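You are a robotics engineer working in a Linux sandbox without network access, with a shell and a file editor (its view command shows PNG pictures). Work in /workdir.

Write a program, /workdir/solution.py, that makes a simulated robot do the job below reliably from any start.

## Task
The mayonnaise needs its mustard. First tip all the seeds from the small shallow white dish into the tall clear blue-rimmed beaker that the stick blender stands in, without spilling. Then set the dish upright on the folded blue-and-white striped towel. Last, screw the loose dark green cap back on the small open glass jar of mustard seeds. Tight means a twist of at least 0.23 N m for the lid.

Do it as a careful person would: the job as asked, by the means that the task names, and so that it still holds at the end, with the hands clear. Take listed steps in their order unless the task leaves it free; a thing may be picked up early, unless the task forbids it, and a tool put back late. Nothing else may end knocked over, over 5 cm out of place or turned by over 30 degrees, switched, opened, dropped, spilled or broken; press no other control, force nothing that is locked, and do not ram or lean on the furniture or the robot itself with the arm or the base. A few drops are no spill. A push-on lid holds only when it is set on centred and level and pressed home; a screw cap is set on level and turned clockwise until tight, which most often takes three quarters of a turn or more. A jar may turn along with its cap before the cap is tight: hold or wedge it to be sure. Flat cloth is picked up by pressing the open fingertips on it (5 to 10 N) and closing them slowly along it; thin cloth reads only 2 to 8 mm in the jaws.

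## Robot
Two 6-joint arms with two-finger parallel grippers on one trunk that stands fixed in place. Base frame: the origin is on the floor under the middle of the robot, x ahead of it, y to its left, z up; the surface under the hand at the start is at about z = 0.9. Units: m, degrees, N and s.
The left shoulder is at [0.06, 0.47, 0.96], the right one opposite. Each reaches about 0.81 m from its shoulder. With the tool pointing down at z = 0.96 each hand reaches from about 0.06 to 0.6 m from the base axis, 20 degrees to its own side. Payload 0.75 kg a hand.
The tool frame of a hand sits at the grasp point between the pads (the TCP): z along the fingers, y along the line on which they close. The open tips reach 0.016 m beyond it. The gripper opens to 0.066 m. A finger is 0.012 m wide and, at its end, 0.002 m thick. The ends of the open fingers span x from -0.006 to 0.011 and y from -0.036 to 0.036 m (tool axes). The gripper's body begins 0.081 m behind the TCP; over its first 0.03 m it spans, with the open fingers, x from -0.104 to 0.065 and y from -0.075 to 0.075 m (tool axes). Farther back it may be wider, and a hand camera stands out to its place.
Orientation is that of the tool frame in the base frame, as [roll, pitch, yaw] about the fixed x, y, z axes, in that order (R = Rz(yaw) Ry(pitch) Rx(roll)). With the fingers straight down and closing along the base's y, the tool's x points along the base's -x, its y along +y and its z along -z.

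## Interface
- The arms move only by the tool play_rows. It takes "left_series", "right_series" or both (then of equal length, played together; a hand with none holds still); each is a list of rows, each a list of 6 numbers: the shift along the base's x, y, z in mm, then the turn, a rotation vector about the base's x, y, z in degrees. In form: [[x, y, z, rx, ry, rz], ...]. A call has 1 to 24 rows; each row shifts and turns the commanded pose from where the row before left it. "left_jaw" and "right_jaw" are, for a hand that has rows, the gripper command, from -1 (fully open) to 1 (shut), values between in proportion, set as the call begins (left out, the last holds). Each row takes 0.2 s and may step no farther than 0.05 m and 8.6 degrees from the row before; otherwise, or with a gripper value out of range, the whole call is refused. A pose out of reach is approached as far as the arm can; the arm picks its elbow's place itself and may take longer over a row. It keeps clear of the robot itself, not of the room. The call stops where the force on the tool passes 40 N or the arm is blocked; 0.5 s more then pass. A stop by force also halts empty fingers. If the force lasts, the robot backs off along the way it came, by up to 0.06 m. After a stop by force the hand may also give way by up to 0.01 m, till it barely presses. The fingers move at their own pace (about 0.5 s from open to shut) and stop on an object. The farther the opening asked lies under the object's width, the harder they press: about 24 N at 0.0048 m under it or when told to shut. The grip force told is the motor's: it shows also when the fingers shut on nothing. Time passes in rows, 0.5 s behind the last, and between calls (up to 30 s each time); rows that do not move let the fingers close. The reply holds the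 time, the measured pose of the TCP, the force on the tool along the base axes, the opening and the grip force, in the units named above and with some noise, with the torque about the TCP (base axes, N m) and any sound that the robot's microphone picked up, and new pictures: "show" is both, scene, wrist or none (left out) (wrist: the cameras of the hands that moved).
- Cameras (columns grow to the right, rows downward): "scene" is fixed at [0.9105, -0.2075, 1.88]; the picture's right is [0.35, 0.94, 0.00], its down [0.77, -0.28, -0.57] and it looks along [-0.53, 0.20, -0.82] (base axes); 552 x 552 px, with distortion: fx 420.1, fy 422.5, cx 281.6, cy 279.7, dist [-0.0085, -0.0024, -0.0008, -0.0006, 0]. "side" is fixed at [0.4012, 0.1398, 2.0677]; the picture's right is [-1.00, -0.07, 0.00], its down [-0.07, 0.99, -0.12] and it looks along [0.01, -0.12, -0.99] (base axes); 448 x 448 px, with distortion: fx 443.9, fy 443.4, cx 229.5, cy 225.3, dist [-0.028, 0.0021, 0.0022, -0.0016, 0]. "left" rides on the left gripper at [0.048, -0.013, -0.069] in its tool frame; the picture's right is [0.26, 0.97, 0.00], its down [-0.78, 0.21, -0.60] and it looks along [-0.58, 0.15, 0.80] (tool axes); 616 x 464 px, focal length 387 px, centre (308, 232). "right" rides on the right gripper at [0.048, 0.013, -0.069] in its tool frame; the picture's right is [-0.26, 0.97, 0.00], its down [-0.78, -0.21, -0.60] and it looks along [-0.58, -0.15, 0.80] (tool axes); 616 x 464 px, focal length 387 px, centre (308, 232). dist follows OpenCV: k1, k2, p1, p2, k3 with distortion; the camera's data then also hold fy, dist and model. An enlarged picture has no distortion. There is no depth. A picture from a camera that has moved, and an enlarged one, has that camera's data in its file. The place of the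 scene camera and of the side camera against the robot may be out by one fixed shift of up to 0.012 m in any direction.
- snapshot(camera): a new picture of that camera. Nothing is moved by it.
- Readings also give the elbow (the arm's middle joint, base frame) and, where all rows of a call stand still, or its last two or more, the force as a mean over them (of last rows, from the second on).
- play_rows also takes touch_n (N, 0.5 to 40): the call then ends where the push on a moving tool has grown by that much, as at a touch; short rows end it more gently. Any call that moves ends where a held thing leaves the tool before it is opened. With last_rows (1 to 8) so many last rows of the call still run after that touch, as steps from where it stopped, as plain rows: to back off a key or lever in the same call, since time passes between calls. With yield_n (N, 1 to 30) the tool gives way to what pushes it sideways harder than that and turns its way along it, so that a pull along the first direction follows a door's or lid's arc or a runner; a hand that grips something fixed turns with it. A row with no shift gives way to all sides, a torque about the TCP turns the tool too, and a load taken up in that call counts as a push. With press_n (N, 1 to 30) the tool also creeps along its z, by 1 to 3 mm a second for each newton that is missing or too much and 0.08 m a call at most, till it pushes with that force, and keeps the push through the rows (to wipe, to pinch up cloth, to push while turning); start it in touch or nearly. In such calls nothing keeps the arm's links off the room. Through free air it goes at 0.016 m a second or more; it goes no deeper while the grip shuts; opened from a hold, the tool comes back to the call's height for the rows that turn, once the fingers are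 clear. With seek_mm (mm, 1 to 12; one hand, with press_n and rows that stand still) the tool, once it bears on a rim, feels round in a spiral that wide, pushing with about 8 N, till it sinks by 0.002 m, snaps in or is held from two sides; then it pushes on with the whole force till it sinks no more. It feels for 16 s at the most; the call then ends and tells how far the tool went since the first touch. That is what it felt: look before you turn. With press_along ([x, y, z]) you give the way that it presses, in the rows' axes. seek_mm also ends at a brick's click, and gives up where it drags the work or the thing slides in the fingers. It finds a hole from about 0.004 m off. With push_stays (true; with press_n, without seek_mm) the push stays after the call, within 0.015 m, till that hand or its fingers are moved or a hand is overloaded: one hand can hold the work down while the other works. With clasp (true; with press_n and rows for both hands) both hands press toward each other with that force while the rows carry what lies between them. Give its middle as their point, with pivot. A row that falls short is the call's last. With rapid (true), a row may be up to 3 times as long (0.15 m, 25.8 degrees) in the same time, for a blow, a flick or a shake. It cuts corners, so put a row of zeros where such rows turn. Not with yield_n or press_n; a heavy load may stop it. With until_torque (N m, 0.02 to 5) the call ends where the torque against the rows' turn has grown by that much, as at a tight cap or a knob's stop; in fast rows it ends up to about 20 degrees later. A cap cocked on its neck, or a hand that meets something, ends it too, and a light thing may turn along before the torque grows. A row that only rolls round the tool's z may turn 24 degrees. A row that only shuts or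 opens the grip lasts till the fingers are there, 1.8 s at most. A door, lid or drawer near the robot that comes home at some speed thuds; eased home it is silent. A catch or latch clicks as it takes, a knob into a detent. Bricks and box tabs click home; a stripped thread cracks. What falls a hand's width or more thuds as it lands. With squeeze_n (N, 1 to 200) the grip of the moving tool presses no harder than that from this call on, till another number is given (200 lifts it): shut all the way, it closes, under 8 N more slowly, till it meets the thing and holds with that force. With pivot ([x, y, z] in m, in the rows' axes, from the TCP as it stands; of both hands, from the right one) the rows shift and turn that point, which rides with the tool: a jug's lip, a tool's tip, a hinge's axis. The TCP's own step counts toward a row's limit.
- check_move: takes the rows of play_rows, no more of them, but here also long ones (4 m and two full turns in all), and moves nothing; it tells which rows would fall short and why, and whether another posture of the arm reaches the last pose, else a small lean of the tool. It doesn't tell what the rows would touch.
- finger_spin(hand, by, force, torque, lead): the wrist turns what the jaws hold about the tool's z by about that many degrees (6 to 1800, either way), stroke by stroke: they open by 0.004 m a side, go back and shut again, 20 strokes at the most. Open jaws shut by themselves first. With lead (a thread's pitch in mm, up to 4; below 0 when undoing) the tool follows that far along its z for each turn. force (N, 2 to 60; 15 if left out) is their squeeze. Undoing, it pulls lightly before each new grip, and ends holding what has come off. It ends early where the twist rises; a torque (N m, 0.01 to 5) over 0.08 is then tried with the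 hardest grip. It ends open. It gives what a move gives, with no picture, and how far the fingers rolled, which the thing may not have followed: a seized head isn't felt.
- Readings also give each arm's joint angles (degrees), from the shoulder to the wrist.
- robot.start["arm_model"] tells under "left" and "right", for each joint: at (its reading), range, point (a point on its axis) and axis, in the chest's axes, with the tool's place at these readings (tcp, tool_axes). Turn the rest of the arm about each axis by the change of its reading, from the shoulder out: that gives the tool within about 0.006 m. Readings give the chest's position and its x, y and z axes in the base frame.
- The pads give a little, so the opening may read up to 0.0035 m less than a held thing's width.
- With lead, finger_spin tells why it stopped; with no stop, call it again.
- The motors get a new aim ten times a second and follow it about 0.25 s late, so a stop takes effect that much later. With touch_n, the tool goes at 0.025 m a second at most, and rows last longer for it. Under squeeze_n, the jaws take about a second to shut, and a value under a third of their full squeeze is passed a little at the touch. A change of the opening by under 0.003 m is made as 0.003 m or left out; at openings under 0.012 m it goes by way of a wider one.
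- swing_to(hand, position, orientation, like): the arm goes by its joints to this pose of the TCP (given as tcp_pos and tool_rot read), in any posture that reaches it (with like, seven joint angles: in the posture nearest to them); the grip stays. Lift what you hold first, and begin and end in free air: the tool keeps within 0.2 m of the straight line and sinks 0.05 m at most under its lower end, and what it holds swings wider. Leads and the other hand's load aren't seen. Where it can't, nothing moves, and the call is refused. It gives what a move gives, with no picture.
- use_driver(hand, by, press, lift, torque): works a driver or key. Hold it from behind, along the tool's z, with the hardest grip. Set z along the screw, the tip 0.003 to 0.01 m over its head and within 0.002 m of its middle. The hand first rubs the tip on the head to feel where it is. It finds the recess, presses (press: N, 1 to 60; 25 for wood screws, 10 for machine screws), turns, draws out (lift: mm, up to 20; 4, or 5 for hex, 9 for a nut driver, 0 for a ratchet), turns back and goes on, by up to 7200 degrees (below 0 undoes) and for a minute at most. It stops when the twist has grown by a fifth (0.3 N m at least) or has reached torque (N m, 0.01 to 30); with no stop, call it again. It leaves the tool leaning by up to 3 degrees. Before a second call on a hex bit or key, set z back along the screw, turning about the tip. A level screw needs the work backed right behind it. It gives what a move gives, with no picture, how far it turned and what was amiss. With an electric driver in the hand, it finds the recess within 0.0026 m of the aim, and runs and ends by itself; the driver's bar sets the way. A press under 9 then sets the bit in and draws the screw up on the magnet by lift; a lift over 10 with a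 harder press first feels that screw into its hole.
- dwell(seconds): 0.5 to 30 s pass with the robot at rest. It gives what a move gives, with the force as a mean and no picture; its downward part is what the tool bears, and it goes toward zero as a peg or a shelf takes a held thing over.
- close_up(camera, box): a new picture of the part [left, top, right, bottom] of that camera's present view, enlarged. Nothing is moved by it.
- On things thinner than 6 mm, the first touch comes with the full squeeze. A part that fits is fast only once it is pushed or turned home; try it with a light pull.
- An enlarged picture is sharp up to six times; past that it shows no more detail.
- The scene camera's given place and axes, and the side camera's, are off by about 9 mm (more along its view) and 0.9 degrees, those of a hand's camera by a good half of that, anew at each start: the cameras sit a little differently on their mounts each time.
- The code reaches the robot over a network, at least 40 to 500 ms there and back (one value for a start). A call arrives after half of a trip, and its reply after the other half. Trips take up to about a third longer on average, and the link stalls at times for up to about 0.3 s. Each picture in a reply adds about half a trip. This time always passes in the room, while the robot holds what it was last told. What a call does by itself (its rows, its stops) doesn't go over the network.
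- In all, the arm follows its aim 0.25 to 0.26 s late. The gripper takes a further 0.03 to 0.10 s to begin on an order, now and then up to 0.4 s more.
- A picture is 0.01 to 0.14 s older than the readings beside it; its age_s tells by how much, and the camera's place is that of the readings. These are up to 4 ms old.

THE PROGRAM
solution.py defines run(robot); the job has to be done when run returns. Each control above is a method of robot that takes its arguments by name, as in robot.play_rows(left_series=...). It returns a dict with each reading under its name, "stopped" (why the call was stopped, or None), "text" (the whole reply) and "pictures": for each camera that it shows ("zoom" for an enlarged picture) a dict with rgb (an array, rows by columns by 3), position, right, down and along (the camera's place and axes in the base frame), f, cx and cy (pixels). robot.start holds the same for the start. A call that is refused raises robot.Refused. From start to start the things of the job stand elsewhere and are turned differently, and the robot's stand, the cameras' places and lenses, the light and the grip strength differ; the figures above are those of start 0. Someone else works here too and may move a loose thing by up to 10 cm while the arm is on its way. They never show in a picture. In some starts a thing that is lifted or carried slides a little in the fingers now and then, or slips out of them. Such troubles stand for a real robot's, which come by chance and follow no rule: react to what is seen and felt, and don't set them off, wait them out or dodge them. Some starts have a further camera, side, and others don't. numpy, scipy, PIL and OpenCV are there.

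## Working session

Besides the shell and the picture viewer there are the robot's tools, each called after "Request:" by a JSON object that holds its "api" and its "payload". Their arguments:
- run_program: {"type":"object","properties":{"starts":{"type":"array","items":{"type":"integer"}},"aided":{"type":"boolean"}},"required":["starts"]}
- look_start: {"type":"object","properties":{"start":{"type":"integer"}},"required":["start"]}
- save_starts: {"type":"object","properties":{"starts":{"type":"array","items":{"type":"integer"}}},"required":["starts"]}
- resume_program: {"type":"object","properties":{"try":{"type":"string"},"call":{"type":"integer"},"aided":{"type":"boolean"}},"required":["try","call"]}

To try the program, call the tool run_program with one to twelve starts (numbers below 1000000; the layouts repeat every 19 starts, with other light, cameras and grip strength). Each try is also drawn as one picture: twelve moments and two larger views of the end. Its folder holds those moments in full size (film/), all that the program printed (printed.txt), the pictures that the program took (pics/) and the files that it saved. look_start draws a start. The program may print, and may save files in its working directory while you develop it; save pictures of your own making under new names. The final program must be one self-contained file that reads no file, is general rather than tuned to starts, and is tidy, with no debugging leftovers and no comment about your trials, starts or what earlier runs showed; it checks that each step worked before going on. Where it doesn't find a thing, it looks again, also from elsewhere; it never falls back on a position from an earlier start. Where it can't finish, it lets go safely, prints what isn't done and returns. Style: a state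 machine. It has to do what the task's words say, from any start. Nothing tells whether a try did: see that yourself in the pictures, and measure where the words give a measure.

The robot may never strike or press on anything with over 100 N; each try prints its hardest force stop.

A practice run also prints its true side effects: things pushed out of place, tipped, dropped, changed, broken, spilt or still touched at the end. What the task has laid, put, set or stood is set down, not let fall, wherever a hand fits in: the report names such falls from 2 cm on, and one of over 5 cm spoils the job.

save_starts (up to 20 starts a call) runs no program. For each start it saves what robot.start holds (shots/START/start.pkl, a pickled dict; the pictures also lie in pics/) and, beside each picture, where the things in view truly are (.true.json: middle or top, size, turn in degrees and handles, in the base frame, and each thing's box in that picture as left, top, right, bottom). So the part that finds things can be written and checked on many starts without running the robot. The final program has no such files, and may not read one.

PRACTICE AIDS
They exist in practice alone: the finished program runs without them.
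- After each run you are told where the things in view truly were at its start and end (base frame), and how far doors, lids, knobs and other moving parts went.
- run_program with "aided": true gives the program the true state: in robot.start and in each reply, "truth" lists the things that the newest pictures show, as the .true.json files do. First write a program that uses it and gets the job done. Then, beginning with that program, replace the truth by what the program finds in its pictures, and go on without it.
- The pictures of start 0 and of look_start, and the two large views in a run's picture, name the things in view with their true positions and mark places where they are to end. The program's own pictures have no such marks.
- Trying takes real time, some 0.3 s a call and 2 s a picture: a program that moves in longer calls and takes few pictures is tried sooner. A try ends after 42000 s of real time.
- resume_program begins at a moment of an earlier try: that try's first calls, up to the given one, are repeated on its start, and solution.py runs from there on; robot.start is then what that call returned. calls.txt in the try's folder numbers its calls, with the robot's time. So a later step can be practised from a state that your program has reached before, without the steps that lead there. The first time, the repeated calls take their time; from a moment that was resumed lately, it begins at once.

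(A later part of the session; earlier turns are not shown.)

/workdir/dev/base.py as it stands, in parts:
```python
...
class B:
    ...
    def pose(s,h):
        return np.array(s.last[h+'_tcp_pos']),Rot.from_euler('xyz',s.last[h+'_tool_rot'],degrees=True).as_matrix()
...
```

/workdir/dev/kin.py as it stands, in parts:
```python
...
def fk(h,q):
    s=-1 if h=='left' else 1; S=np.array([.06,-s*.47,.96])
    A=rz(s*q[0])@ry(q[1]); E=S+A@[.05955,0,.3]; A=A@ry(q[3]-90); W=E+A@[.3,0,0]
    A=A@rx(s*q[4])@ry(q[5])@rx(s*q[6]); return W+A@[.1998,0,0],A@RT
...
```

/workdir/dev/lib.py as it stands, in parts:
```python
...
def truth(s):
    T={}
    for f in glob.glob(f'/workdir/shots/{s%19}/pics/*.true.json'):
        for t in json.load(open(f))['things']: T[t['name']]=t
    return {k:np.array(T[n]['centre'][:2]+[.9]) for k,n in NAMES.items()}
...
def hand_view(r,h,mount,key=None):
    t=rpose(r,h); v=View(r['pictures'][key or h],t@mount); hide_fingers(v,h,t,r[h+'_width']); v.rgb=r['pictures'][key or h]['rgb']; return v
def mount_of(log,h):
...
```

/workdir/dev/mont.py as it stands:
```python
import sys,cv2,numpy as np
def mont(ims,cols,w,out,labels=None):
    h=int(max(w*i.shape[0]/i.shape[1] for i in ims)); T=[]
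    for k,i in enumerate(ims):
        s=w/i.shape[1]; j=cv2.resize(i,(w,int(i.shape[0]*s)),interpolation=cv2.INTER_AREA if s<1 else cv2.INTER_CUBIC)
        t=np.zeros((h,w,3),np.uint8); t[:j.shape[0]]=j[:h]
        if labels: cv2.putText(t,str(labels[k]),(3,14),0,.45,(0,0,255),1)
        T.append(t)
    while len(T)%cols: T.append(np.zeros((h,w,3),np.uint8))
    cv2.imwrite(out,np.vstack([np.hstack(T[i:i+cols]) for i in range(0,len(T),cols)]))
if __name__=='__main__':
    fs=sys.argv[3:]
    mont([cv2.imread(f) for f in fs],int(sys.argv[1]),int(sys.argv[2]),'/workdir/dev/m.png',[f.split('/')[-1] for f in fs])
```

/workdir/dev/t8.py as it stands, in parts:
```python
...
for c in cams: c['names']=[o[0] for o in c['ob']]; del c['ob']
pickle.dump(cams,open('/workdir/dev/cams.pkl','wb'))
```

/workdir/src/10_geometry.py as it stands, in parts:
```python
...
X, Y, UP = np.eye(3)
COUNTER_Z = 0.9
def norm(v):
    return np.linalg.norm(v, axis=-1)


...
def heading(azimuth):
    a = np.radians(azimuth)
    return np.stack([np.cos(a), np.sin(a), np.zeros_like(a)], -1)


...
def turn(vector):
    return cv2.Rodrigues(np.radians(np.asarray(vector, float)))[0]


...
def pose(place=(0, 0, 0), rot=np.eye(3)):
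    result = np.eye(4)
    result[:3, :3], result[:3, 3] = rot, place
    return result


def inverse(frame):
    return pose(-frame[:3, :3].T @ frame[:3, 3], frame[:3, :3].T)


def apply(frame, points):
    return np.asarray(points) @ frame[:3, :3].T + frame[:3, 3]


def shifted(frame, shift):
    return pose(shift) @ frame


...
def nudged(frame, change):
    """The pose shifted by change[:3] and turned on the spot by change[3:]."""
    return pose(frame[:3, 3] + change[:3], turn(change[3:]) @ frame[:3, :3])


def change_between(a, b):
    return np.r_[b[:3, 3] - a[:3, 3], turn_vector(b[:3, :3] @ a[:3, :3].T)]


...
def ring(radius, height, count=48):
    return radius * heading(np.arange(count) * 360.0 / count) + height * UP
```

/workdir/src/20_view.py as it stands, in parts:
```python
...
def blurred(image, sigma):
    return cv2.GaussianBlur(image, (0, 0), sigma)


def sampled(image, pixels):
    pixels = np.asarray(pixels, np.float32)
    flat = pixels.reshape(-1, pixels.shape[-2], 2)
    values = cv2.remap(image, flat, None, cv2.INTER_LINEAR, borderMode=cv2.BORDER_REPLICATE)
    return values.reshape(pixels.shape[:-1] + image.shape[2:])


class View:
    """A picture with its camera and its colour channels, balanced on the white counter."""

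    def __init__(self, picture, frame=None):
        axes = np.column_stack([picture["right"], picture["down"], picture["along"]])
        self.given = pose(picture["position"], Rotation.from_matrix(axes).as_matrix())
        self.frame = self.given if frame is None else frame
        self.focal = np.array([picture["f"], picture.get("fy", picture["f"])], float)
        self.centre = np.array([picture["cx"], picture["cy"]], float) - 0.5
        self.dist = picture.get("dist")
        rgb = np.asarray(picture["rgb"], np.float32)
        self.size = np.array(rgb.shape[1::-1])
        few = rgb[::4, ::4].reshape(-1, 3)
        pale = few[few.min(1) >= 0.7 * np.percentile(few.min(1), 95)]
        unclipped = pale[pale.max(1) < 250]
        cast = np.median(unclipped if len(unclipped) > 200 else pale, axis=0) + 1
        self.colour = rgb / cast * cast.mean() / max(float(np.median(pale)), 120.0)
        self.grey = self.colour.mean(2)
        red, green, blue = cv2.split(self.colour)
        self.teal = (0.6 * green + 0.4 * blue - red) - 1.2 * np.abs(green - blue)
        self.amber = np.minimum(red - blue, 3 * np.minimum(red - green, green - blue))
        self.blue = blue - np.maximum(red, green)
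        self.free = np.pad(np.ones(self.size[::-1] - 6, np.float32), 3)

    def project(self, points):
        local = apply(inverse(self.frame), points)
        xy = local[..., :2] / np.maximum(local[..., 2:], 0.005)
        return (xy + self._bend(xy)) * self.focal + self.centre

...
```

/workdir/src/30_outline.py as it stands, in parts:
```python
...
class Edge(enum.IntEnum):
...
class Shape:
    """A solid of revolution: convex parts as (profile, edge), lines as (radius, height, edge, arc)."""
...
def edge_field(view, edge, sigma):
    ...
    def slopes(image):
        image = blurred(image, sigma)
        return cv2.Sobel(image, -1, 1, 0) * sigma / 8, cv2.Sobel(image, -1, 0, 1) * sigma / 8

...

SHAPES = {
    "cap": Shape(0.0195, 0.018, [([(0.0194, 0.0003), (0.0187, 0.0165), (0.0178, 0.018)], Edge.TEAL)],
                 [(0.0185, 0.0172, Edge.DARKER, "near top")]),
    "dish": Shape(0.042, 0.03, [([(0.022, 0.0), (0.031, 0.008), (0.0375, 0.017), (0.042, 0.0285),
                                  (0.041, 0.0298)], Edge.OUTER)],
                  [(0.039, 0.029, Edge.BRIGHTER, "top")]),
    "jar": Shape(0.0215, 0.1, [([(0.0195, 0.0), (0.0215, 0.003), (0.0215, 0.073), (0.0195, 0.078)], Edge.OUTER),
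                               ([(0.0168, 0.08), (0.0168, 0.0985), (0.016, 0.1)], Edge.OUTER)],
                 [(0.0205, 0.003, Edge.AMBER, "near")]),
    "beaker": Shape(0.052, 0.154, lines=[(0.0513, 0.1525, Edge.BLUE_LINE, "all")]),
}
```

View /workdir/dev/m.png

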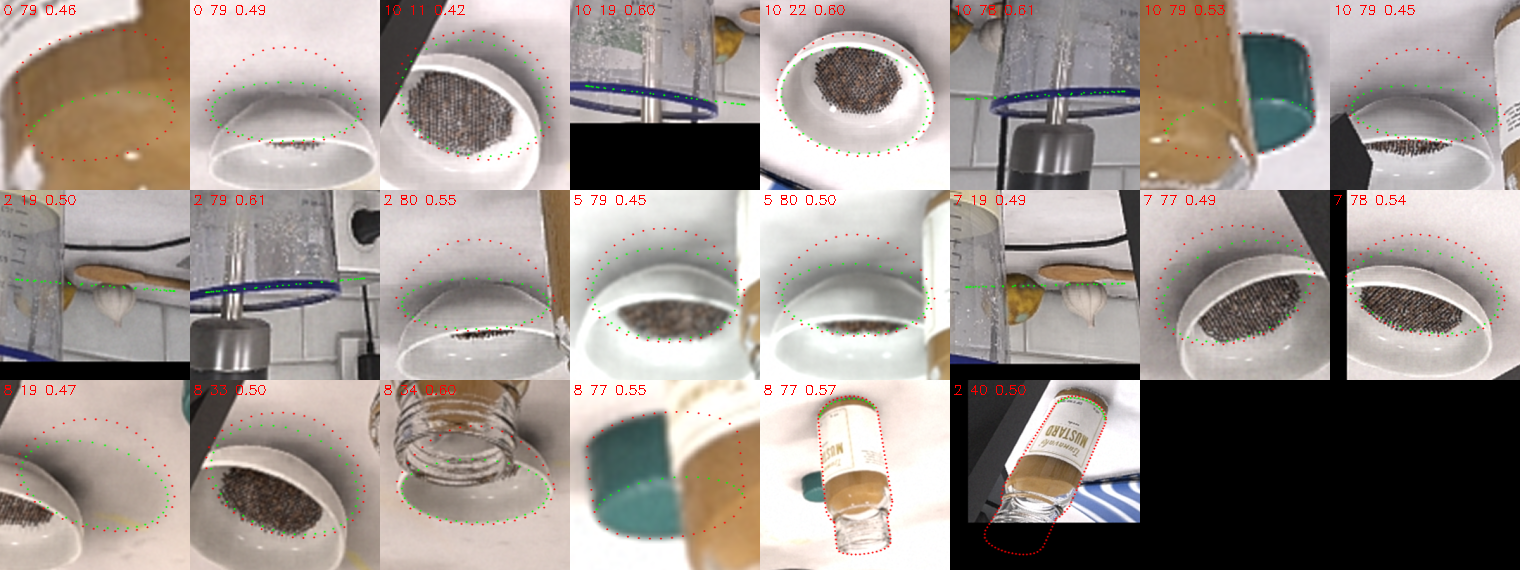

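```bash
cd /workdir; python3 - <<'E'
s=open('src/30_outline.py').read()
s=s.replace("        image = blurred(image, sigma)\n        return cv2.Sobel","        image = 1.3 * (blurred(image, sigma) - blurred(image, 4 * sigma))\n        return cv2.Sobel")
s=s[:s.index('SHAPES = {')]+'''SHAPES = {
    "cap": Shape(0.0195, 0.018, [([(0.01936, 0.0), (0.0186, 0.0165), (0.0176, 0.018)], Edge.TEAL)],
                 [(0.018, 0.0168, Edge.DARKER, "near top")]),
    "dish": Shape(0.0425, 0.03, [([(0.0236, 0.0), (0.0327, 0.008), (0.0392, 0.017), (0.0425, 0.0275),
                                   (0.0415, 0.0294)], Edge.OUTER)],
                  [(0.0398, 0.0296, Edge.BRIGHTER, "top")]),
    "jar": Shape(0.0215, 0.1, [([(0.0197, 0.0), (0.0216, 0.003), (0.0214, 0.073), (0.0194, 0.078)], Edge.OUTER),
                               ([(0.0175, 0.08), (0.0171, 0.0985), (0.0163, 0.0998)], Edge.OUTER)],
                 [(0.0211, 0.0039, Edge.AMBER, "near")]),
    "beaker": Shape(0.053, 0.154, lines=[(0.0519, 0.153, Edge.BLUE_LINE, "all")]),
}


'''
open('src/30_outline.py','w').write(s)
E
cat > dev/t9.py <<'E'
from lib import *
from base import Rot
exec(open('/workdir/dev/kin.py').read())
cams=pickle.load(open('/workdir/dev/cams.pkl','rb'))
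np.set_printoptions(formatter={'float':lambda x:f'{x:5.1f}'})
for c in cams:
    if c['h']=='left' and c['s']==8 and len(c['names'])>1:
        true=nudged(c['base'],c['e'])@inverse(c['mount']); d=change_between(c['tool'],true); R=c['tool'][:3,:3]
        print(c['i'],''.join(n[0] for n in c['names']).ljust(4),'q',c['q'][[0,1,3,4,5,6]].astype(int),'dp',d[:3]*1e3,'dr',d[3:],'tool',R.T@d[:3]*1e3,R.T@d[3:])
for s in(0,2,5,7,8,10,12):
  for h in('left','right'):
    C=[c for c in cams if c['h']==h and c['s']==s]
    if len(C)<8: continue
    def model(c,x):
        F=lambda q:pose(*fk(h,q))
        return F(c['q']+np.insert(x[:6],2,0))@inverse(F(c['q']))@c['tool']@pose(x[6:9]/1000,turn(x[9:12]))
    def f(x,raw=False):
        o=[]
        for c in C:
            d=change_between(shifted(model(c,x),x[12:15]/1000)@c['mount'],nudged(c['base'],c['e']))
            L=np.linalg.cholesky(np.linalg.inv(c['cov']*4+np.diag([.0007]*3+[.15]*3)**2)); o.append(L.T@d)
            if raw: o[-1]=change_between(shifted(model(c,x),x[12:15]/1000),nudged(c['base'],c['e'])@inverse(c['mount']))*[1e3,1e3,1e3,1,1,1] if len(c['names'])>1 else np.full(6,np.nan)
        return np.array(o) if raw else np.concatenate(o+[x/np.r_[[3]*6,[2]*3,[.5]*3,[5]*3]])
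    r=least_squares(f,np.zeros(15),loss='soft_l1')
    print(s,h,len(C),'dq',r.x[:6],'tool',r.x[6:12],'base',r.x[12:],'res',np.nanmedian(np.abs(f(r.x,True)),0)*1.5,'raw',np.nanmedian(np.abs(f(r.x*0,True)),0))
E
cd dev; python3 t9.py
```

```text
11 cd   q [ 32   0  79   0 110  -2] dp [  2.2   1.0  -0.3] dr [  1.7  -0.4  -0.9] tool [ -1.3   2.1   0.1] [ -1.7   0.6   0.6]
12 cdj  q [39  5 84  0 90  2] dp [ -1.4  -1.0  -1.3] dr [  2.6  -2.1  -1.2] tool [  0.5  -1.7   1.3] [ -3.4  -0.1   1.2]
13 cd   q [40  3 79  0 98  3] dp [  1.8   0.9  -0.8] dr [  1.8  -1.0  -1.2] tool [ -0.9   1.8   0.8] [ -2.1   0.3   1.1]
14 cd   q [ 24  -9 104  10  75 -43] dp [  0.0   1.8   0.5] dr [  2.2  -0.5  -1.5] tool [  1.4   0.7  -0.8] [ -0.9   1.8   1.7]
15 cdj  q [ 28  -2  96   2  77 -68] dp [  0.6   1.0  -0.4] dr [  2.1  -0.8  -1.5] tool [  1.1   0.5   0.3] [ -0.4   2.0   1.8]
16 cdj  q [  26   -3   99    5   62 -142] dp [  0.1   0.7  -1.2] dr [  2.3  -0.6  -1.7] tool [  0.0  -1.0   0.9] [  1.6   0.5   2.4]
17 cd   q [39 -1 93  0 83  2] dp [  1.6   0.9  -1.0] dr [  2.0  -1.2  -1.4] tool [ -0.6   1.6   1.1] [ -2.2   0.2   1.6]
19 cb   q [ 55 -13 109 -13  69  42] dp [ -2.4  -1.7  -4.4] dr [  1.2  -3.3   0.2] tool [  3.2  -2.4   3.5] [ -2.0  -2.9   0.4]
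25 cd   q [48 34 42 -2 94 66] dp [  3.1  -1.3  -2.6] dr [  2.5  -1.0  -0.6] tool [ -2.3  -1.8   3.1] [ -2.0  -1.6   1.1]
26 cd   q [ 54  10  81 -11  72  35] dp [  1.9  -1.3  -1.3] dr [  2.3  -1.8  -1.1] tool [ -1.7  -0.5   1.9] [ -2.3  -0.8   2.0]
27 cdj  q [52  8 82  0 90  2] dp [  2.9   1.0  -1.0] dr [  1.6  -1.1  -1.5] tool [ -1.1   2.9   1.0] [ -1.9   0.5   1.4]
28 cdj  q [ 54   2  72   0 106   4] dp [  2.9   1.2  -0.8] dr [  1.4  -1.1  -1.1] tool [ -0.9   3.0   0.8] [ -1.8   0.4   1.0]
29 cj   q [ 41  -6 100  10  76 -41] dp [  3.0   0.8  -1.0] dr [  2.3  -0.5  -2.1] tool [  0.5   3.1   0.8] [ -0.4   2.2   2.2]
30 dj   q [ 44  -2  93   2  80 -66] dp [  2.7   0.5   2.7] dr [  2.7  -0.7  -1.7] tool [  1.2   2.7  -2.4] [  0.5   2.5   2.0]
32 cdj  q [53  0 89  0 86  2] dp [  3.2   1.2  -0.9] dr [  1.6  -1.2  -1.4] tool [ -1.0   3.2   1.0] [ -1.8   0.5   1.6]
33 cj   q [59  2 85 -2 82 68] dp [  2.9   1.1  -0.2] dr [  1.6  -1.4  -1.6] tool [ -3.0   0.6   0.4] [ -1.2  -1.4   2.0]
34 cj   q [ 64  -9 106 -12  68  36] dp [  3.4   1.3   0.8] dr [  1.8  -1.1  -2.1] tool [ -2.5   2.8   0.0] [ -1.4  -0.1   2.7]
35 cb   q [26 -1 75  0 95  1] dp [  2.2   1.2   0.2] dr [  2.0  -0.3  -0.9] tool [ -1.5   2.0   0.1] [ -1.8   0.6   1.3]
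0 left 43 dq [ -0.7   0.2  -0.3   1.9  -1.1  -2.3] tool [ -0.3   0.1  -0.3   0.0  -0.1   0.0] base [ -5.0   1.3  -0.1] res [  0.8   0.5   0.9   0.4   0.4   0.1] raw [  1.5   3.0   0.9   1.9   0.4   1.5]
2 left 44 dq [ -1.3   0.0  -0.4   4.0  -0.3   1.8] tool [ -0.4   0.1  -0.2  -0.0  -0.1  -0.0] base [ -2.6   3.4  -1.3] res [  0.9   0.5   0.9   0.3   0.2   0.1] raw [  2.4   1.7   1.4   4.0   1.8   3.3]
5 left 28 dq [ -0.5  -0.3   0.5   1.4  -1.0   1.3] tool [ -0.4   0.0  -1.1   0.1   0.2  -0.0] base [ -1.1   0.3  -0.2] res [  0.4   0.6   0.7   0.3   0.2   0.1] raw [  1.1   1.1   1.4   1.8   0.7   1.8]
7 left 27 dq [ -0.9  -0.3   0.3   2.3   1.0   0.9] tool [ -0.5   0.4  -0.3   0.3   0.0  -0.0] base [  5.0   2.0  -0.2] res [  0.8   0.8   1.8   0.2   0.2   0.2] raw [  0.7   4.3   1.0   1.3   2.5   1.8]
8 left 26 dq [  0.5   0.2   0.3  -1.8   0.1  -1.0] tool [ -0.1   0.0  -0.3  -0.1  -0.1   0.0] base [  0.9  -1.5   2.0] res [  0.6   1.0   0.9   0.3   0.3   0.3] raw [  2.3   1.1   1.0   2.0   1.1   1.4]
10 left 26 dq [ -0.5   0.1   0.1   1.6  -0.6   3.4] tool [ -0.5  -0.2  -0.2  -0.0  -0.0  -0.1] base [ -1.7   1.8   0.9] res [  0.6   1.0   0.7   0.3   0.1   0.2] raw [  1.2   0.6   1.0   1.8   1.1   3.9]
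12 left 16 dq [  0.8  -0.0   0.3  -1.3  -1.0   0.9] tool [ -0.2  -0.1   0.0  -0.0  -0.2  -0.0] base [ -0.4  -0.3  -0.1] res [  0.4   0.4   0.1   0.5   0.4   0.0] raw [  0.0   3.5   1.3   0.7   1.7   0.1]
```

```bash
cd /workdir
cat > dev/t10.py <<'E'
from lib import *
D=[]
for run in sorted(glob.glob('/workdir/runs/005_*')):
    for t,k,r in pickle.load(open(run+'/log.pkl','rb')):
        for h in('left','right'):
            if h+'_series' in k:
                q=r[h+'_joint angles']; D.append((q[3],norm(np.array(r[h+'_contact_force'])),q[5],q[4]))
                x=[l for l in r['text'].split('\n') if not l.startswith(('left_','right_','clock','chest','left joints','right joints'))]
                if x: print(run[-7:],t,q,x[0][:200])
D=np.array(D)
for a in range(10,130,10):
    m=(D[:,0]>=a)&(D[:,0]<a+10)
    if m.any(): print(a,m.sum(),D[m,1].mean().round(1),D[m,1].max().round(1))
print(D[np.abs(D[:,2])<8])
E
cd dev; python3 t10.py | tail -40
```

```text
10 1 4.4 4.4
20 1 22.1 22.1
30 8 21.2 35.4
40 18 21.4 31.0
50 45 19.4 28.2
60 49 18.1 26.0
70 85 14.9 24.6
80 118 14.0 22.9
90 122 12.9 19.9
100 84 12.3 17.9
110 27 11.3 15.9
120 6 12.0 13.2
[]
```

```bash
cd /workdir; cat > src/15_kinematics.py <<'E'
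# --------------------------------------------------------------------------------------
# Kinematics. Joints: waist, shoulder, elbow, forearm roll, wrist pitch, tool roll.
# --------------------------------------------------------------------------------------

HANDS = ("left", "right")
OTHER = {"left": "right", "right": "left"}
SHOULDER = {"left": np.array([0.06, 0.47, 0.96]), "right": np.array([0.06, -0.47, 0.96])}
JOINT_SENSE = {"left": np.array([-1, 1, 1, -1, 1, -1]), "right": np.ones(6)}
UPPER_ARM, FOREARM, WRIST_TO_TCP = np.array([0.05955, 0.0, 0.3]), 0.3, 0.1998
TOOL_AT_REST = np.array([[0.0, 0, 1], [0, 1, 0], [-1, 0, 0]])
# The joints' ranges, less a reserve; the elbow is kept from straightening.
JOINT_LOW = np.array([-120.0, -70, 27, -166, -98, -166])
JOINT_HIGH = np.array([120.0, 67, 160, 166, 121, 166])
FULL_OPENING = 0.066


def about(axis, angle):
    """Rotation matrices about the x, y or z axis (0, 1, 2), one for each angle."""
    angle = np.radians(angle)
    i, j = (axis + 1) % 3, (axis + 2) % 3
    rot = np.zeros(np.shape(angle) + (3, 3))
    rot[..., axis, axis] = 1
    rot[..., i, i] = rot[..., j, j] = np.cos(angle)
    rot[..., j, i], rot[..., i, j] = np.sin(angle), -np.sin(angle)
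    return rot


def elbow_place(hand, q):
    return SHOULDER[hand] + about(2, q[..., 0]) @ about(1, q[..., 1]) @ UPPER_ARM


def tool_pose(hand, q):
    forearm = about(2, q[..., 0]) @ about(1, q[..., 1] + q[..., 2] - 90)
    tool = forearm @ about(0, q[..., 3]) @ about(1, q[..., 4]) @ about(0, q[..., 5])
    place = elbow_place(hand, q) + FOREARM * forearm[..., 0] + WRIST_TO_TCP * tool[..., 0]
    return pose(place, tool @ TOOL_AT_REST)


def tool_slopes(hand, q):
    """How the tool's pose changes with each joint, per degree."""
    here = tool_pose(hand, q)
    return np.column_stack([change_between(here, there) for there in tool_pose(hand, q + 0.1 * np.eye(6))]) * 10


def pointing(azimuth, dip, roll=0.0):
    """Tool axes with the fingers toward that azimuth, so far below level, rolled about themselves."""
    return about(2, azimuth) @ about(1, dip) @ about(0, roll) @ TOOL_AT_REST


def postures(hand, tool):
    """Both postures that reach each tool pose, along a new first axis; NaN where out of reach."""
    wrist = tool[..., :3, 3] - WRIST_TO_TCP * tool[..., :3, 2] - SHOULDER[hand]
    span, upper = norm(wrist), norm(UPPER_ARM)
    span = np.where(span < upper + FOREARM, span, np.nan)
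    crook = np.arctan2(UPPER_ARM[0], UPPER_ARM[2])
    waist = np.degrees(np.arctan2(wrist[..., 1], wrist[..., 0]))
    shoulder = np.degrees(np.arctan2(norm(wrist[..., :2]), wrist[..., 2]) - crook
                          - np.arccos(np.clip((upper ** 2 + span ** 2 - FOREARM ** 2) / (2 * upper * span), -1, 1)))
    elbow = np.degrees(np.arccos(np.clip((span ** 2 - upper ** 2 - FOREARM ** 2) / (2 * upper * FOREARM), -1, 1))
                       + crook)
    m = about(1, 90 - shoulder - elbow) @ about(2, -waist) @ tool[..., :3, :3] @ TOOL_AT_REST.T
    return np.array([np.stack([waist, shoulder, elbow,
                               np.degrees(np.arctan2(s * m[..., 1, 0], -s * m[..., 2, 0])),
                               s * np.degrees(np.arccos(np.clip(m[..., 0, 0], -1, 1))),
                               np.degrees(np.arctan2(s * m[..., 0, 1], s * m[..., 0, 2]))], -1) for s in (1, -1)])


def in_range(q):
    return np.all((q >= JOINT_LOW) & (q <= JOINT_HIGH), axis=-1)


def strain(q):
    """How awkward a posture is: 0 at ease, about 1 close to a stop or a singularity, infinite beyond."""
    spare = np.minimum(q - JOINT_LOW, JOINT_HIGH - q).min(-1)
    cost = np.clip(1 - spare / 12, 0, 1) ** 2 + 2 * np.clip(1 - np.abs(q[..., 4]) / 22, 0, 1) ** 2
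    return np.where(in_range(q), cost, np.inf)


def joint_path(hand, q, tools, reserve=0.0):
    """Postures through these tool poses, on from q without a jump; None if the arm can't follow."""
    path = []
    for pair in postures(hand, np.array(tools)).swapaxes(0, 1):
        jumps = np.abs(pair - q).max(1)
        if not jumps.min() < 40:
            return None
        q = pair[jumps.argmin()]
        path.append(q)
    path, spare = np.array(path), 3.0 - reserve
    return path if np.all((path >= JOINT_LOW - spare) & (path <= JOINT_HIGH + spare)) else None


def joint_line(a, b, step=3.0):
    count = int(np.ceil(np.abs((b - a) / [1, 1, 1, 2, 2, 2]).max() / step)) + 1
    return np.linspace(a, b, count + 1)[1:]


E
python3 - <<'E'
s=open('/workdir/src/10_geometry.py').read()
s=s.replace('''    result = np.eye(4)
    result[:3, :3], result[:3, 3] = rot, place
    return result''','''    result = np.zeros(np.broadcast_shapes(np.shape(place)[:-1], np.shape(rot)[:-2]) + (4, 4))
    result[..., :3, :3], result[..., :3, 3], result[..., 3, 3] = rot, place, 1
    return result''')
open('/workdir/src/10_geometry.py','w').write(s)
s=open('/workdir/src/20_view.py').read()
s=s.replace('''    def __init__(self, picture, frame=None):
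''','''    def __init__(self, picture, camera=None):
        self.camera = camera
        self.joints_read = None
''').replace("self.frame = self.given if frame is None else frame","self.frame = self.given")
open('/workdir/src/20_view.py','w').write(s)
s=open('/workdir/dev/lib.py').read()
s=s.replace("v=View(r['pictures'][key or h],t@mount);","v=View(r['pictures'][key or h],h); v.frame=t@mount;")
open('/workdir/dev/lib.py','w').write(s)
E
cat > src/40_finders.py <<'E'
# --------------------------------------------------------------------------------------
# Finding things by their colours, on a plan of the counter drawn from one picture
# --------------------------------------------------------------------------------------

PLAN_STEP = 0.002
PLAN = np.stack(np.meshgrid(np.arange(0.15, 0.95, PLAN_STEP), np.arange(-0.62, 0.66, PLAN_STEP)), -1)
TOWEL_SIDE, TOWEL_HEIGHT = 0.161, 0.016
# The blender leans out over the beaker's rim: (distance from the beaker's axis, height, radius).
BLENDER = np.array([(0.040, 0.15, 0.009), (0.044, 0.165, 0.009)]
                   + [(0.058 + 0.25 * (z - 0.19), z, 0.031) for z in np.arange(0.19, 0.37, 0.02)])


def ramp(values, low, high):
    return np.clip((values - low) / (high - low), 0, 1).astype(np.float32)


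def telltale(view, name):
    """From 0 to 1 for each pixel: how much it has the colour that gives the thing away."""
    level = view.grey + 0.3
    if name == "cap":
        return ramp(view.teal / level, 0.04, 0.12)
    if name == "jar":
        return ramp(view.amber / level, 0.12, 0.25)
    if name == "dish":
        tinted = np.maximum(np.maximum(view.teal, view.blue), 0.5 * view.amber) / level
        return ramp(blurred(view.grey, 0.8), 0.68, 0.52) * ramp(blurred(tinted, 1.5), 0.15, 0.09)
    if name == "beaker":
        return ramp(view.blue / level, 0.015, 0.1)
    return ramp(view.blue / level, 0.08, 0.18)


# The telltale patch of each thing: (its height, radii that it fills, radii that it leaves bare).
PATCHES = {
    "cap": (0.012, (0, 0.017), [(0.03, 0.045)]),
    "jar": (0.068, (0, 0.016), [(0.035, 0.05)]),
    "dish": (0.008, (0, 0.018), [(0.031, 0.042)]),
    "beaker": (0.153, (0.0495, 0.0545), [(0.038, 0.046), (0.058, 0.066)]),
    "towel": (TOWEL_HEIGHT, (0, 0.075), [(0.12, 0.135)]),
}


def on_plan(view, image, z, plan=PLAN):
    pixels = view.project(np.concatenate([plan, np.full(plan.shape[:2] + (1,), z)], -1))
    return sampled(image * view.free, pixels)


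def likely_places(view, name, counter_z, count=3):
    """The places on the counter where the picture most suggests the thing, best first."""
    height, filled, bare = PATCHES[name]
    cells = int(bare[-1][1] / PLAN_STEP)
    radii = np.hypot(*np.mgrid[-cells:cells + 1, -cells:cells + 1]) * PLAN_STEP
    inside = (radii >= filled[0]) & (radii <= filled[1])
    outside = np.any([(radii >= a) & (radii <= b) for a, b in bare], axis=0)
    score = cv2.filter2D(on_plan(view, telltale(view, name), counter_z + height), -1,
                         inside / inside.sum() - outside / outside.sum())
    places = []
    while len(places) < count and score.max() > 0.12:
        best = PLAN[np.unravel_index(score.argmax(), score.shape)]
        places.append(np.r_[best, counter_z])
        score[norm(PLAN - best) < 1.5 * bare[-1][1]] = 0
    return places


def colour_share(view, name, frame):
    """How much of its telltale patch a thing in this pose shows."""
    height, (inner, outer), _ = PATCHES[name]
    patch = np.vstack([ring(r, height) for r in np.linspace(inner, outer, 6)[1:-1]])
    pixels = view.project(apply(frame, patch))
    free = sampled(view.free, pixels)
    return np.sum(sampled(telltale(view, name), pixels) * free) / max(free.sum(), 1)


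def towel_fit(view, guess):
    """The square that covers most blue stripes and least bare counter; hidden parts count for nothing."""
    span = np.arange(-0.24, 0.24, PLAN_STEP)
    plan = np.stack(np.meshgrid(span, span), -1) + guess[:2]
    z = guess[2] + TOWEL_HEIGHT / 2
    blue = on_plan(view, telltale(view, "towel"), z, plan)
    cloth = cv2.morphologyEx(blue, cv2.MORPH_CLOSE, cv2.getStructuringElement(cv2.MORPH_ELLIPSE, (11, 11)))
    known = np.maximum(on_plan(view, ramp(view.grey, 0.45, 0.6), z, plan), cloth)
    evidence = cloth - known * (1 - cloth)
    grid = np.mgrid[-60:61, -60:61].transpose(1, 2, 0)[..., ::-1] * PLAN_STEP
    best = None
    for yaw in range(0, 90, 5):
        square = (np.abs(grid @ about(2, yaw)[:2, :2]).max(2) < TOWEL_SIDE / 2).astype(np.float32)
        square /= square.sum()
        score = cv2.filter2D(evidence, -1, square, borderType=cv2.BORDER_CONSTANT) - 0.05 * norm(plan - guess[:2])
        if best is None or score.max() > best[0].max():
            best = score, square
    score, square = best
    cell = np.unravel_index(score.argmax(), score.shape)
    shown, covered, striped = (cv2.filter2D(layer, -1, square)[cell] for layer in (known, cloth, blue))
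    alike = plan[score > score.max() - 0.02]
    information = np.zeros((6, 6))
    information[:2, :2] = np.linalg.inv(np.cov(alike.T, bias=True) + 0.005 ** 2 * np.eye(2))
    match = covered / max(shown, 0.01) * (0.4 < striped / max(covered, 0.01) < 0.93)
    return Fit(pose(np.r_[alike.mean(0), guess[2]]), match, shown, information)


def blender_spheres(beaker, azimuth):
    centres = beaker + BLENDER[:, :1] * heading(azimuth) + BLENDER[:, 1:2] * UP
    return centres, BLENDER[:, 2]


def blender_votes(view, beaker, azimuths):
    """For each way that the blender might lean, how dark the picture is where its body would be."""
    dark = ramp(view.grey, 0.55, 0.35) - 0.5
    votes = []
    for azimuth in azimuths:
        body = blender_spheres(beaker, azimuth)[0][3:, None] + ring(0.022, 0, 12)
        votes.append(sampled(dark * view.free, view.project(body)).mean())
    return np.array(votes)


E
cat > src/50_world.py <<'E'
# --------------------------------------------------------------------------------------
# What is known: one Kalman filter over the joints' and cameras' errors and the things' places
# --------------------------------------------------------------------------------------

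THINGS = ("dish", "jar", "cap", "beaker", "towel")
TILT_DOUBT = {"dish": 1.0, "jar": 0.5, "cap": 2.0, "beaker": 0.8, "towel": 30.0}


class World:
    def __init__(self):
        camera = [0.008] * 3 + [0.55] * 3
        joints = [0.8, 0.4, 0.4, 2.5, 1.5, 2.5]
        blocks = {"left": joints, "right": joints, "scene": camera, "side": camera, "counter": [0.004]}
        blocks.update({name: [1.0, 1.0] for name in THINGS})
        ends = np.cumsum([len(doubts) for doubts in blocks.values()])
        self.part = {key: slice(end - len(blocks[key]), end) for key, end in zip(blocks, ends)}
        self.state = np.zeros(ends[-1])
        self.doubt = np.diag(np.concatenate(list(blocks.values())) ** 2)
        self.mount = {}
        self.frames = {}
        self.leans = np.arange(-180.0, 180.0, 4.0)
        self.lean_votes = np.zeros(len(self.leans))
        for hand in HANDS:
            # However the joints err, the fingertips lie within some millimetres of their reading.
            working = pose(SHOULDER[hand] + 0.5 * X, pointing(0, 90))
            slopes = tool_slopes(hand, postures(hand, working)[0])[:3] / 0.004
            block = self.part[hand]
            self.doubt[block, block] = np.linalg.inv(np.linalg.inv(self.doubt[block, block]) + slopes.T @ slopes)

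    @property
    def counter_z(self):
        return COUNTER_Z + self.state[self.part["counter"]][0]

    @property
    def blender_azimuth(self):
        return self.leans[gaussian_filter1d(self.lean_votes, 2, mode="wrap").argmax()]

    def place(self, name):
        return self.frames[name][:3, 3].copy()

    def joint_errors(self, hand):
        return self.state[self.part[hand]]

    def camera_frame(self, view, state=None):
        errors = (self.state if state is None else state)[self.part[view.camera]]
        if view.camera in HANDS:
            return tool_pose(view.camera, view.joints_read + errors) @ self.mount[view.camera]
        return nudged(view.given, errors)

    def set_moved(self, name, frame):
        self.frames[name] = frame
        self.doubt = self._loosened(name)

    def take_in(self, name, view, fit, raised=0.0):
        """Learn from a sighting of a thing that stands upright; False if it can't be that."""
        seen = inverse(view.frame) @ fit.frame

        def misses(state):
            frame = self.camera_frame(view, state) @ seen
            foot = np.r_[state[self.part[name]], COUNTER_Z + raised + state[self.part["counter"]]]
            return np.r_[frame[:3, 3] - foot, np.degrees([-frame[1, 2], frame[0, 2]])]

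        miss = misses(self.state)
        slopes = np.column_stack([(misses(self.state + d) - miss) * 1e4 for d in 1e-4 * np.eye(len(self.state))])
        noise = self._noise(name, view, fit, raised)
        stayed, moved = (miss @ np.linalg.solve(slopes @ doubt @ slopes.T + noise, miss)
                         for doubt in (self.doubt, self._loosened(name)))
        if moved > 30:
            return False
        if stayed > moved + 11:
            self.doubt = self._loosened(name)
        gain = self.doubt @ slopes.T @ np.linalg.inv(slopes @ self.doubt @ slopes.T + noise * max(1, moved / 6))
        self.state = self.state - gain @ miss
        self.doubt = self.doubt - gain @ slopes @ self.doubt
        self.doubt = (self.doubt + self.doubt.T) / 2
        view.frame = self.camera_frame(view)
        self.frames[name] = pose(np.r_[self.state[self.part[name]], self.counter_z + raised])
        return True

    def _loosened(self, name):
        doubt = self.doubt.copy()
        doubt[self.part[name], self.part[name]] += np.eye(2)
        return doubt

    @staticmethod
    def _noise(name, view, fit, raised):
        vague = np.diag(np.array([0.2, 0.2, 0.2, 30, 30, 1]) ** -2.0)
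        noise = np.linalg.inv(fit.information + vague)[:5, :5]
        height = PATCHES[name][0]
        sight = fit.place + height * UP - view.frame[:3, 3]
        wobble = 0.3 if view.camera in HANDS else 0.03
        tilt = TILT_DOUBT[name] + 3 * (raised > 0)
        sources = [np.r_[0.012 * sight, 0, 0], np.r_[0, 0, 0.003 * (raised > 0), 0, 0]]
        for axis in np.eye(3):
            sources += [np.r_[0.0007 * axis, 0, 0],
                        wobble * np.r_[np.radians(np.cross(axis, sight)), axis[:2]],
                        tilt * np.r_[np.radians(np.cross(axis, -height * UP)), axis[:2]]]
        return noise + np.array(sources).T @ np.array(sources)


E
cat > dev/t11.py <<'E'
from lib import *
import time
for s in range(39):
    d=pickle.load(open(f'/workdir/shots/{s}/start.pkl','rb')); T=truth(s); o=[]; V=0; az=np.arange(-180,180,4.)
    for cam in('scene','side'):
        v=View(d['pictures'][cam],cam); 
        for n in THINGS:
            P=likely_places(v,n,.9,5); k=[i for i,p in enumerate(P) if norm(p-T[n])<.05]
            o.append(f'{k[0]}:{norm(P[k[0]]-T[n])*1e3:2.0f}' if k else ' -- ')
            if n=='beaker' and k: w=blender_votes(v,P[k[0]],az); V=V+w
            if n=='towel' and k: f=towel_fit(v,P[k[0]]); o.append(f'[{norm(f.place-T[n])*1e3:2.0f} {f.match:.2f} {f.shown:.2f}]|')
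    print(f'{s:2}',*o,az[gaussian_filter1d(V,2,mode='wrap').argmax()])
E
cd dev; time python3 t11.py
```

```text
 0 0:11 0: 6 0: 4 0: 1 0: 9 [ 6 0.96 0.99]| 0: 3 1: 6 0: 4 0: 5 0: 7 [ 5 0.92 0.99]| 20.0
 1 1: 7 0: 5 0: 4 0: 8 0: 4 [ 6 0.97 0.99]| 0:15 2:19 0:16 0:14 0:20 [17 0.93 0.99]| 16.0
 2 0:28 0: 9 0:24 0:19 0: 6 [16 0.94 0.98]| 0:10 3:16 0:16 0:11 0:22 [18 0.94 0.98]| 20.0
 3 2:26 0:13 0:17 0:19 0:17 [16 0.95 0.99]| 2:26 3:21 0:20 1:20 0:27 [22 0.92 0.99]| 16.0
 4 0: 6 0:16 0: 2 0: 5 0:25 [14 0.93 0.98]| 0:19 2:18 0:18 0:18 0:17 [13 0.94 0.99]| 16.0
 5 0:21 0:17 0:20 0:24 1:19 [12 0.91 0.98]| 0: 8 3: 4 0: 6 0: 6 0: 8 [ 2 0.88 0.99]| 20.0
 6 0:25 0:26 0:18 0:16 0:24 [22 0.96 0.99]| 0: 9 3: 8 0: 8 0: 6 0:16 [ 9 0.93 0.98]| 24.0
 7 0:29 0:27 0:25 0:19 0:25 [28 0.95 0.99]| 1:19 2:13 0:12 2:13 0:15 [12 0.90 0.99]| 16.0
 8 2:14 0:29 0:23 0:19 0:35 [23 0.98 0.99]| 0:16 3:19 0:18 1:15 0:20 [17 0.91 0.98]| 24.0
 9 0: 7 0:28 0:18 0:14 0:22 [15 0.92 0.97]| 0:11 1:14 0:12  --  0: 9 [ 8 0.91 0.98]| 20.0
10 1:32 0:11 0:24 0:25 0:16 [21 0.95 0.98]| 1: 9 1: 3 0: 6 0: 5 0: 6 [ 3 0.92 0.99]| 16.0
11 0:14 0:25 0:16 0:22 1:32 [19 0.92 0.99]| 0:22 3:24 0:22 0:17 0:20 [25 0.94 0.99]| 20.0
12 0:14 0:17 0:13 0:13 0: 5 [ 7 0.95 0.99]| 1:17 2: 8 0: 7 0: 8 0: 5 [ 8 0.92 0.98]| 20.0
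13 0:13 0:12 0: 8 0:12 0:15 [ 5 0.91 0.99]| 0:42 0:19 0: 4 0: 5 0:22 [ 6 0.98 0.99]| 20.0
14 0:10 0:17 0: 9 0: 9 0: 9 [ 7 0.96 0.98]| 0: 9 3: 9 0: 8 0:11 0: 8 [ 9 0.95 0.99]| 20.0
15 0:14 0:21 0:14 0:16 0:18 [15 0.94 0.97]| 0: 8 1: 9 0: 7 0: 6 0:11 [ 6 0.92 0.98]| 20.0
16 0:16 0:22 0:20 0:21 0:12 [17 0.95 0.98]| 0:12 0: 9 0:10 0: 9 0: 9 [10 0.92 0.98]| 20.0
17 0:25 0: 9 0:20 0:28 0: 2 [ 8 0.99 0.99]| 0:17 3:15 0:16 0:16 0:14 [16 0.95 0.98]| 24.0
18  --  0:14 0: 6 0: 7 1:19 [11 0.93 0.99]| 1:19  --  0:21 0:22 0:20 [18 0.91 0.99]| 20.0
19 0:15 0:22 0:15 0:14 0:20 [20 0.93 0.98]| 0:15 2: 3 0: 8 0: 8 0: 4 [ 3 0.94 0.99]| 24.0
20 0: 8 0:21 2:16 0: 6 0:28 [15 0.91 0.99]| 0:15 2:14 0:13 2:11 0:16 [13 0.90 0.99]| 20.0
21 2:17 0: 8 0:10 0:17 0:10 [ 3 0.93 0.99]| 0:12 4: 6 0: 8 1: 9 0: 6 [ 5 0.91 0.98]| 24.0
22 0:24 0:36 0:27 0:25 1:46 [37 0.94 0.99]| 0:11 2:16 0:13  --  0:16 [15 0.92 0.98]| 16.0
23 0:26 0:12  --  0:31 0:23 [23 0.97 0.99]| 3:12 4: 6 0: 6  --  0: 3 [ 1 0.89 0.99]| 20.0
24 1:38 0:34 0:36 0:35 0:27 [30 0.93 0.99]| 0:16 1:12 0:13 1:12 0:19 [13 0.94 0.99]| 20.0
25 1:30 0:24 0:18 0:14 0:11 [15 0.95 0.96]| 0:15 3: 8 0: 7 0: 7 0: 7 [12 0.93 0.98]| 24.0
26 1: 9 0:19 0: 9 0: 2 0:21 [14 0.90 0.99]| 1: 7 2:12 0:13 0:13 0:15 [12 0.90 0.99]| 24.0
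27 0:11 0: 4 0: 3 0: 1 0:11 [ 3 0.93 0.98]| 1:15 3:12 0:13 0:14 0:11 [13 0.93 0.98]| 20.0
28 0:15 0: 5 0: 4 0: 5 0: 8 [ 4 0.95 0.99]| 0:22 2:19 0:20 1:18 0:21 [17 0.92 0.98]| 20.0
29 0:35 0:19 0:26 0:21 0:17 [25 0.93 0.98]| 0:12 4:15 0:14 1:12 0:15 [12 0.94 0.98]| 20.0
30 0:34 0:14 0:26 0:37 0:12 [24 0.95 1.00]| 2:12 1:10 0: 9 0: 9 0:16 [11 0.93 0.99]| 20.0
31 1:28 0:42 0:24 0:25 1:31 [28 0.93 0.98]| 0: 9 1: 6 0: 6 1: 7 0: 9 [ 6 0.89 0.98]| 20.0
32 1:27 1: 6 0:18 0:19 0: 3 [10 0.93 0.97]|  --  0:49  --   --  0:30 [55 0.00 0.93]| 12.0
33 0: 7 0:23 0:12 0:10 0:30 [21 0.90 0.98]| 0:17 3:12 0:11  --  0:21 [20 0.87 0.98]| 20.0
34 0:18 0:10 0:10 0: 8 0: 9 [12 0.95 0.99]| 0:16 3:13 0:13  --  0: 9 [11 0.90 0.98]| 16.0
35 0:21 0:14 0:14 0:12 0: 5 [14 0.97 0.99]| 0:12 3: 8 0: 8 0: 5 0: 9 [ 9 0.95 0.98]| 20.0
36 0:12 0:27 0:21 0:23 0:21 [15 0.92 0.99]| 0:29 2:25 0:27 0:26 0:27 [30 0.94 0.98]| 24.0
37 2: 9 0:25 0:16 0:14 0:22 [17 0.94 0.98]| 0: 2 2: 7 0: 7 0: 8 0: 5 [ 9 0.95 0.99]| 20.0
38 2:42 0:31 0:37 0:36 0:20 [29 0.98 0.99]| 0:14 1:12 0:16 0:17 0: 6 [10 0.96 0.99]| 20.0
real	0m28.420s
user	0m26.865s
sys	0m2.005s
```

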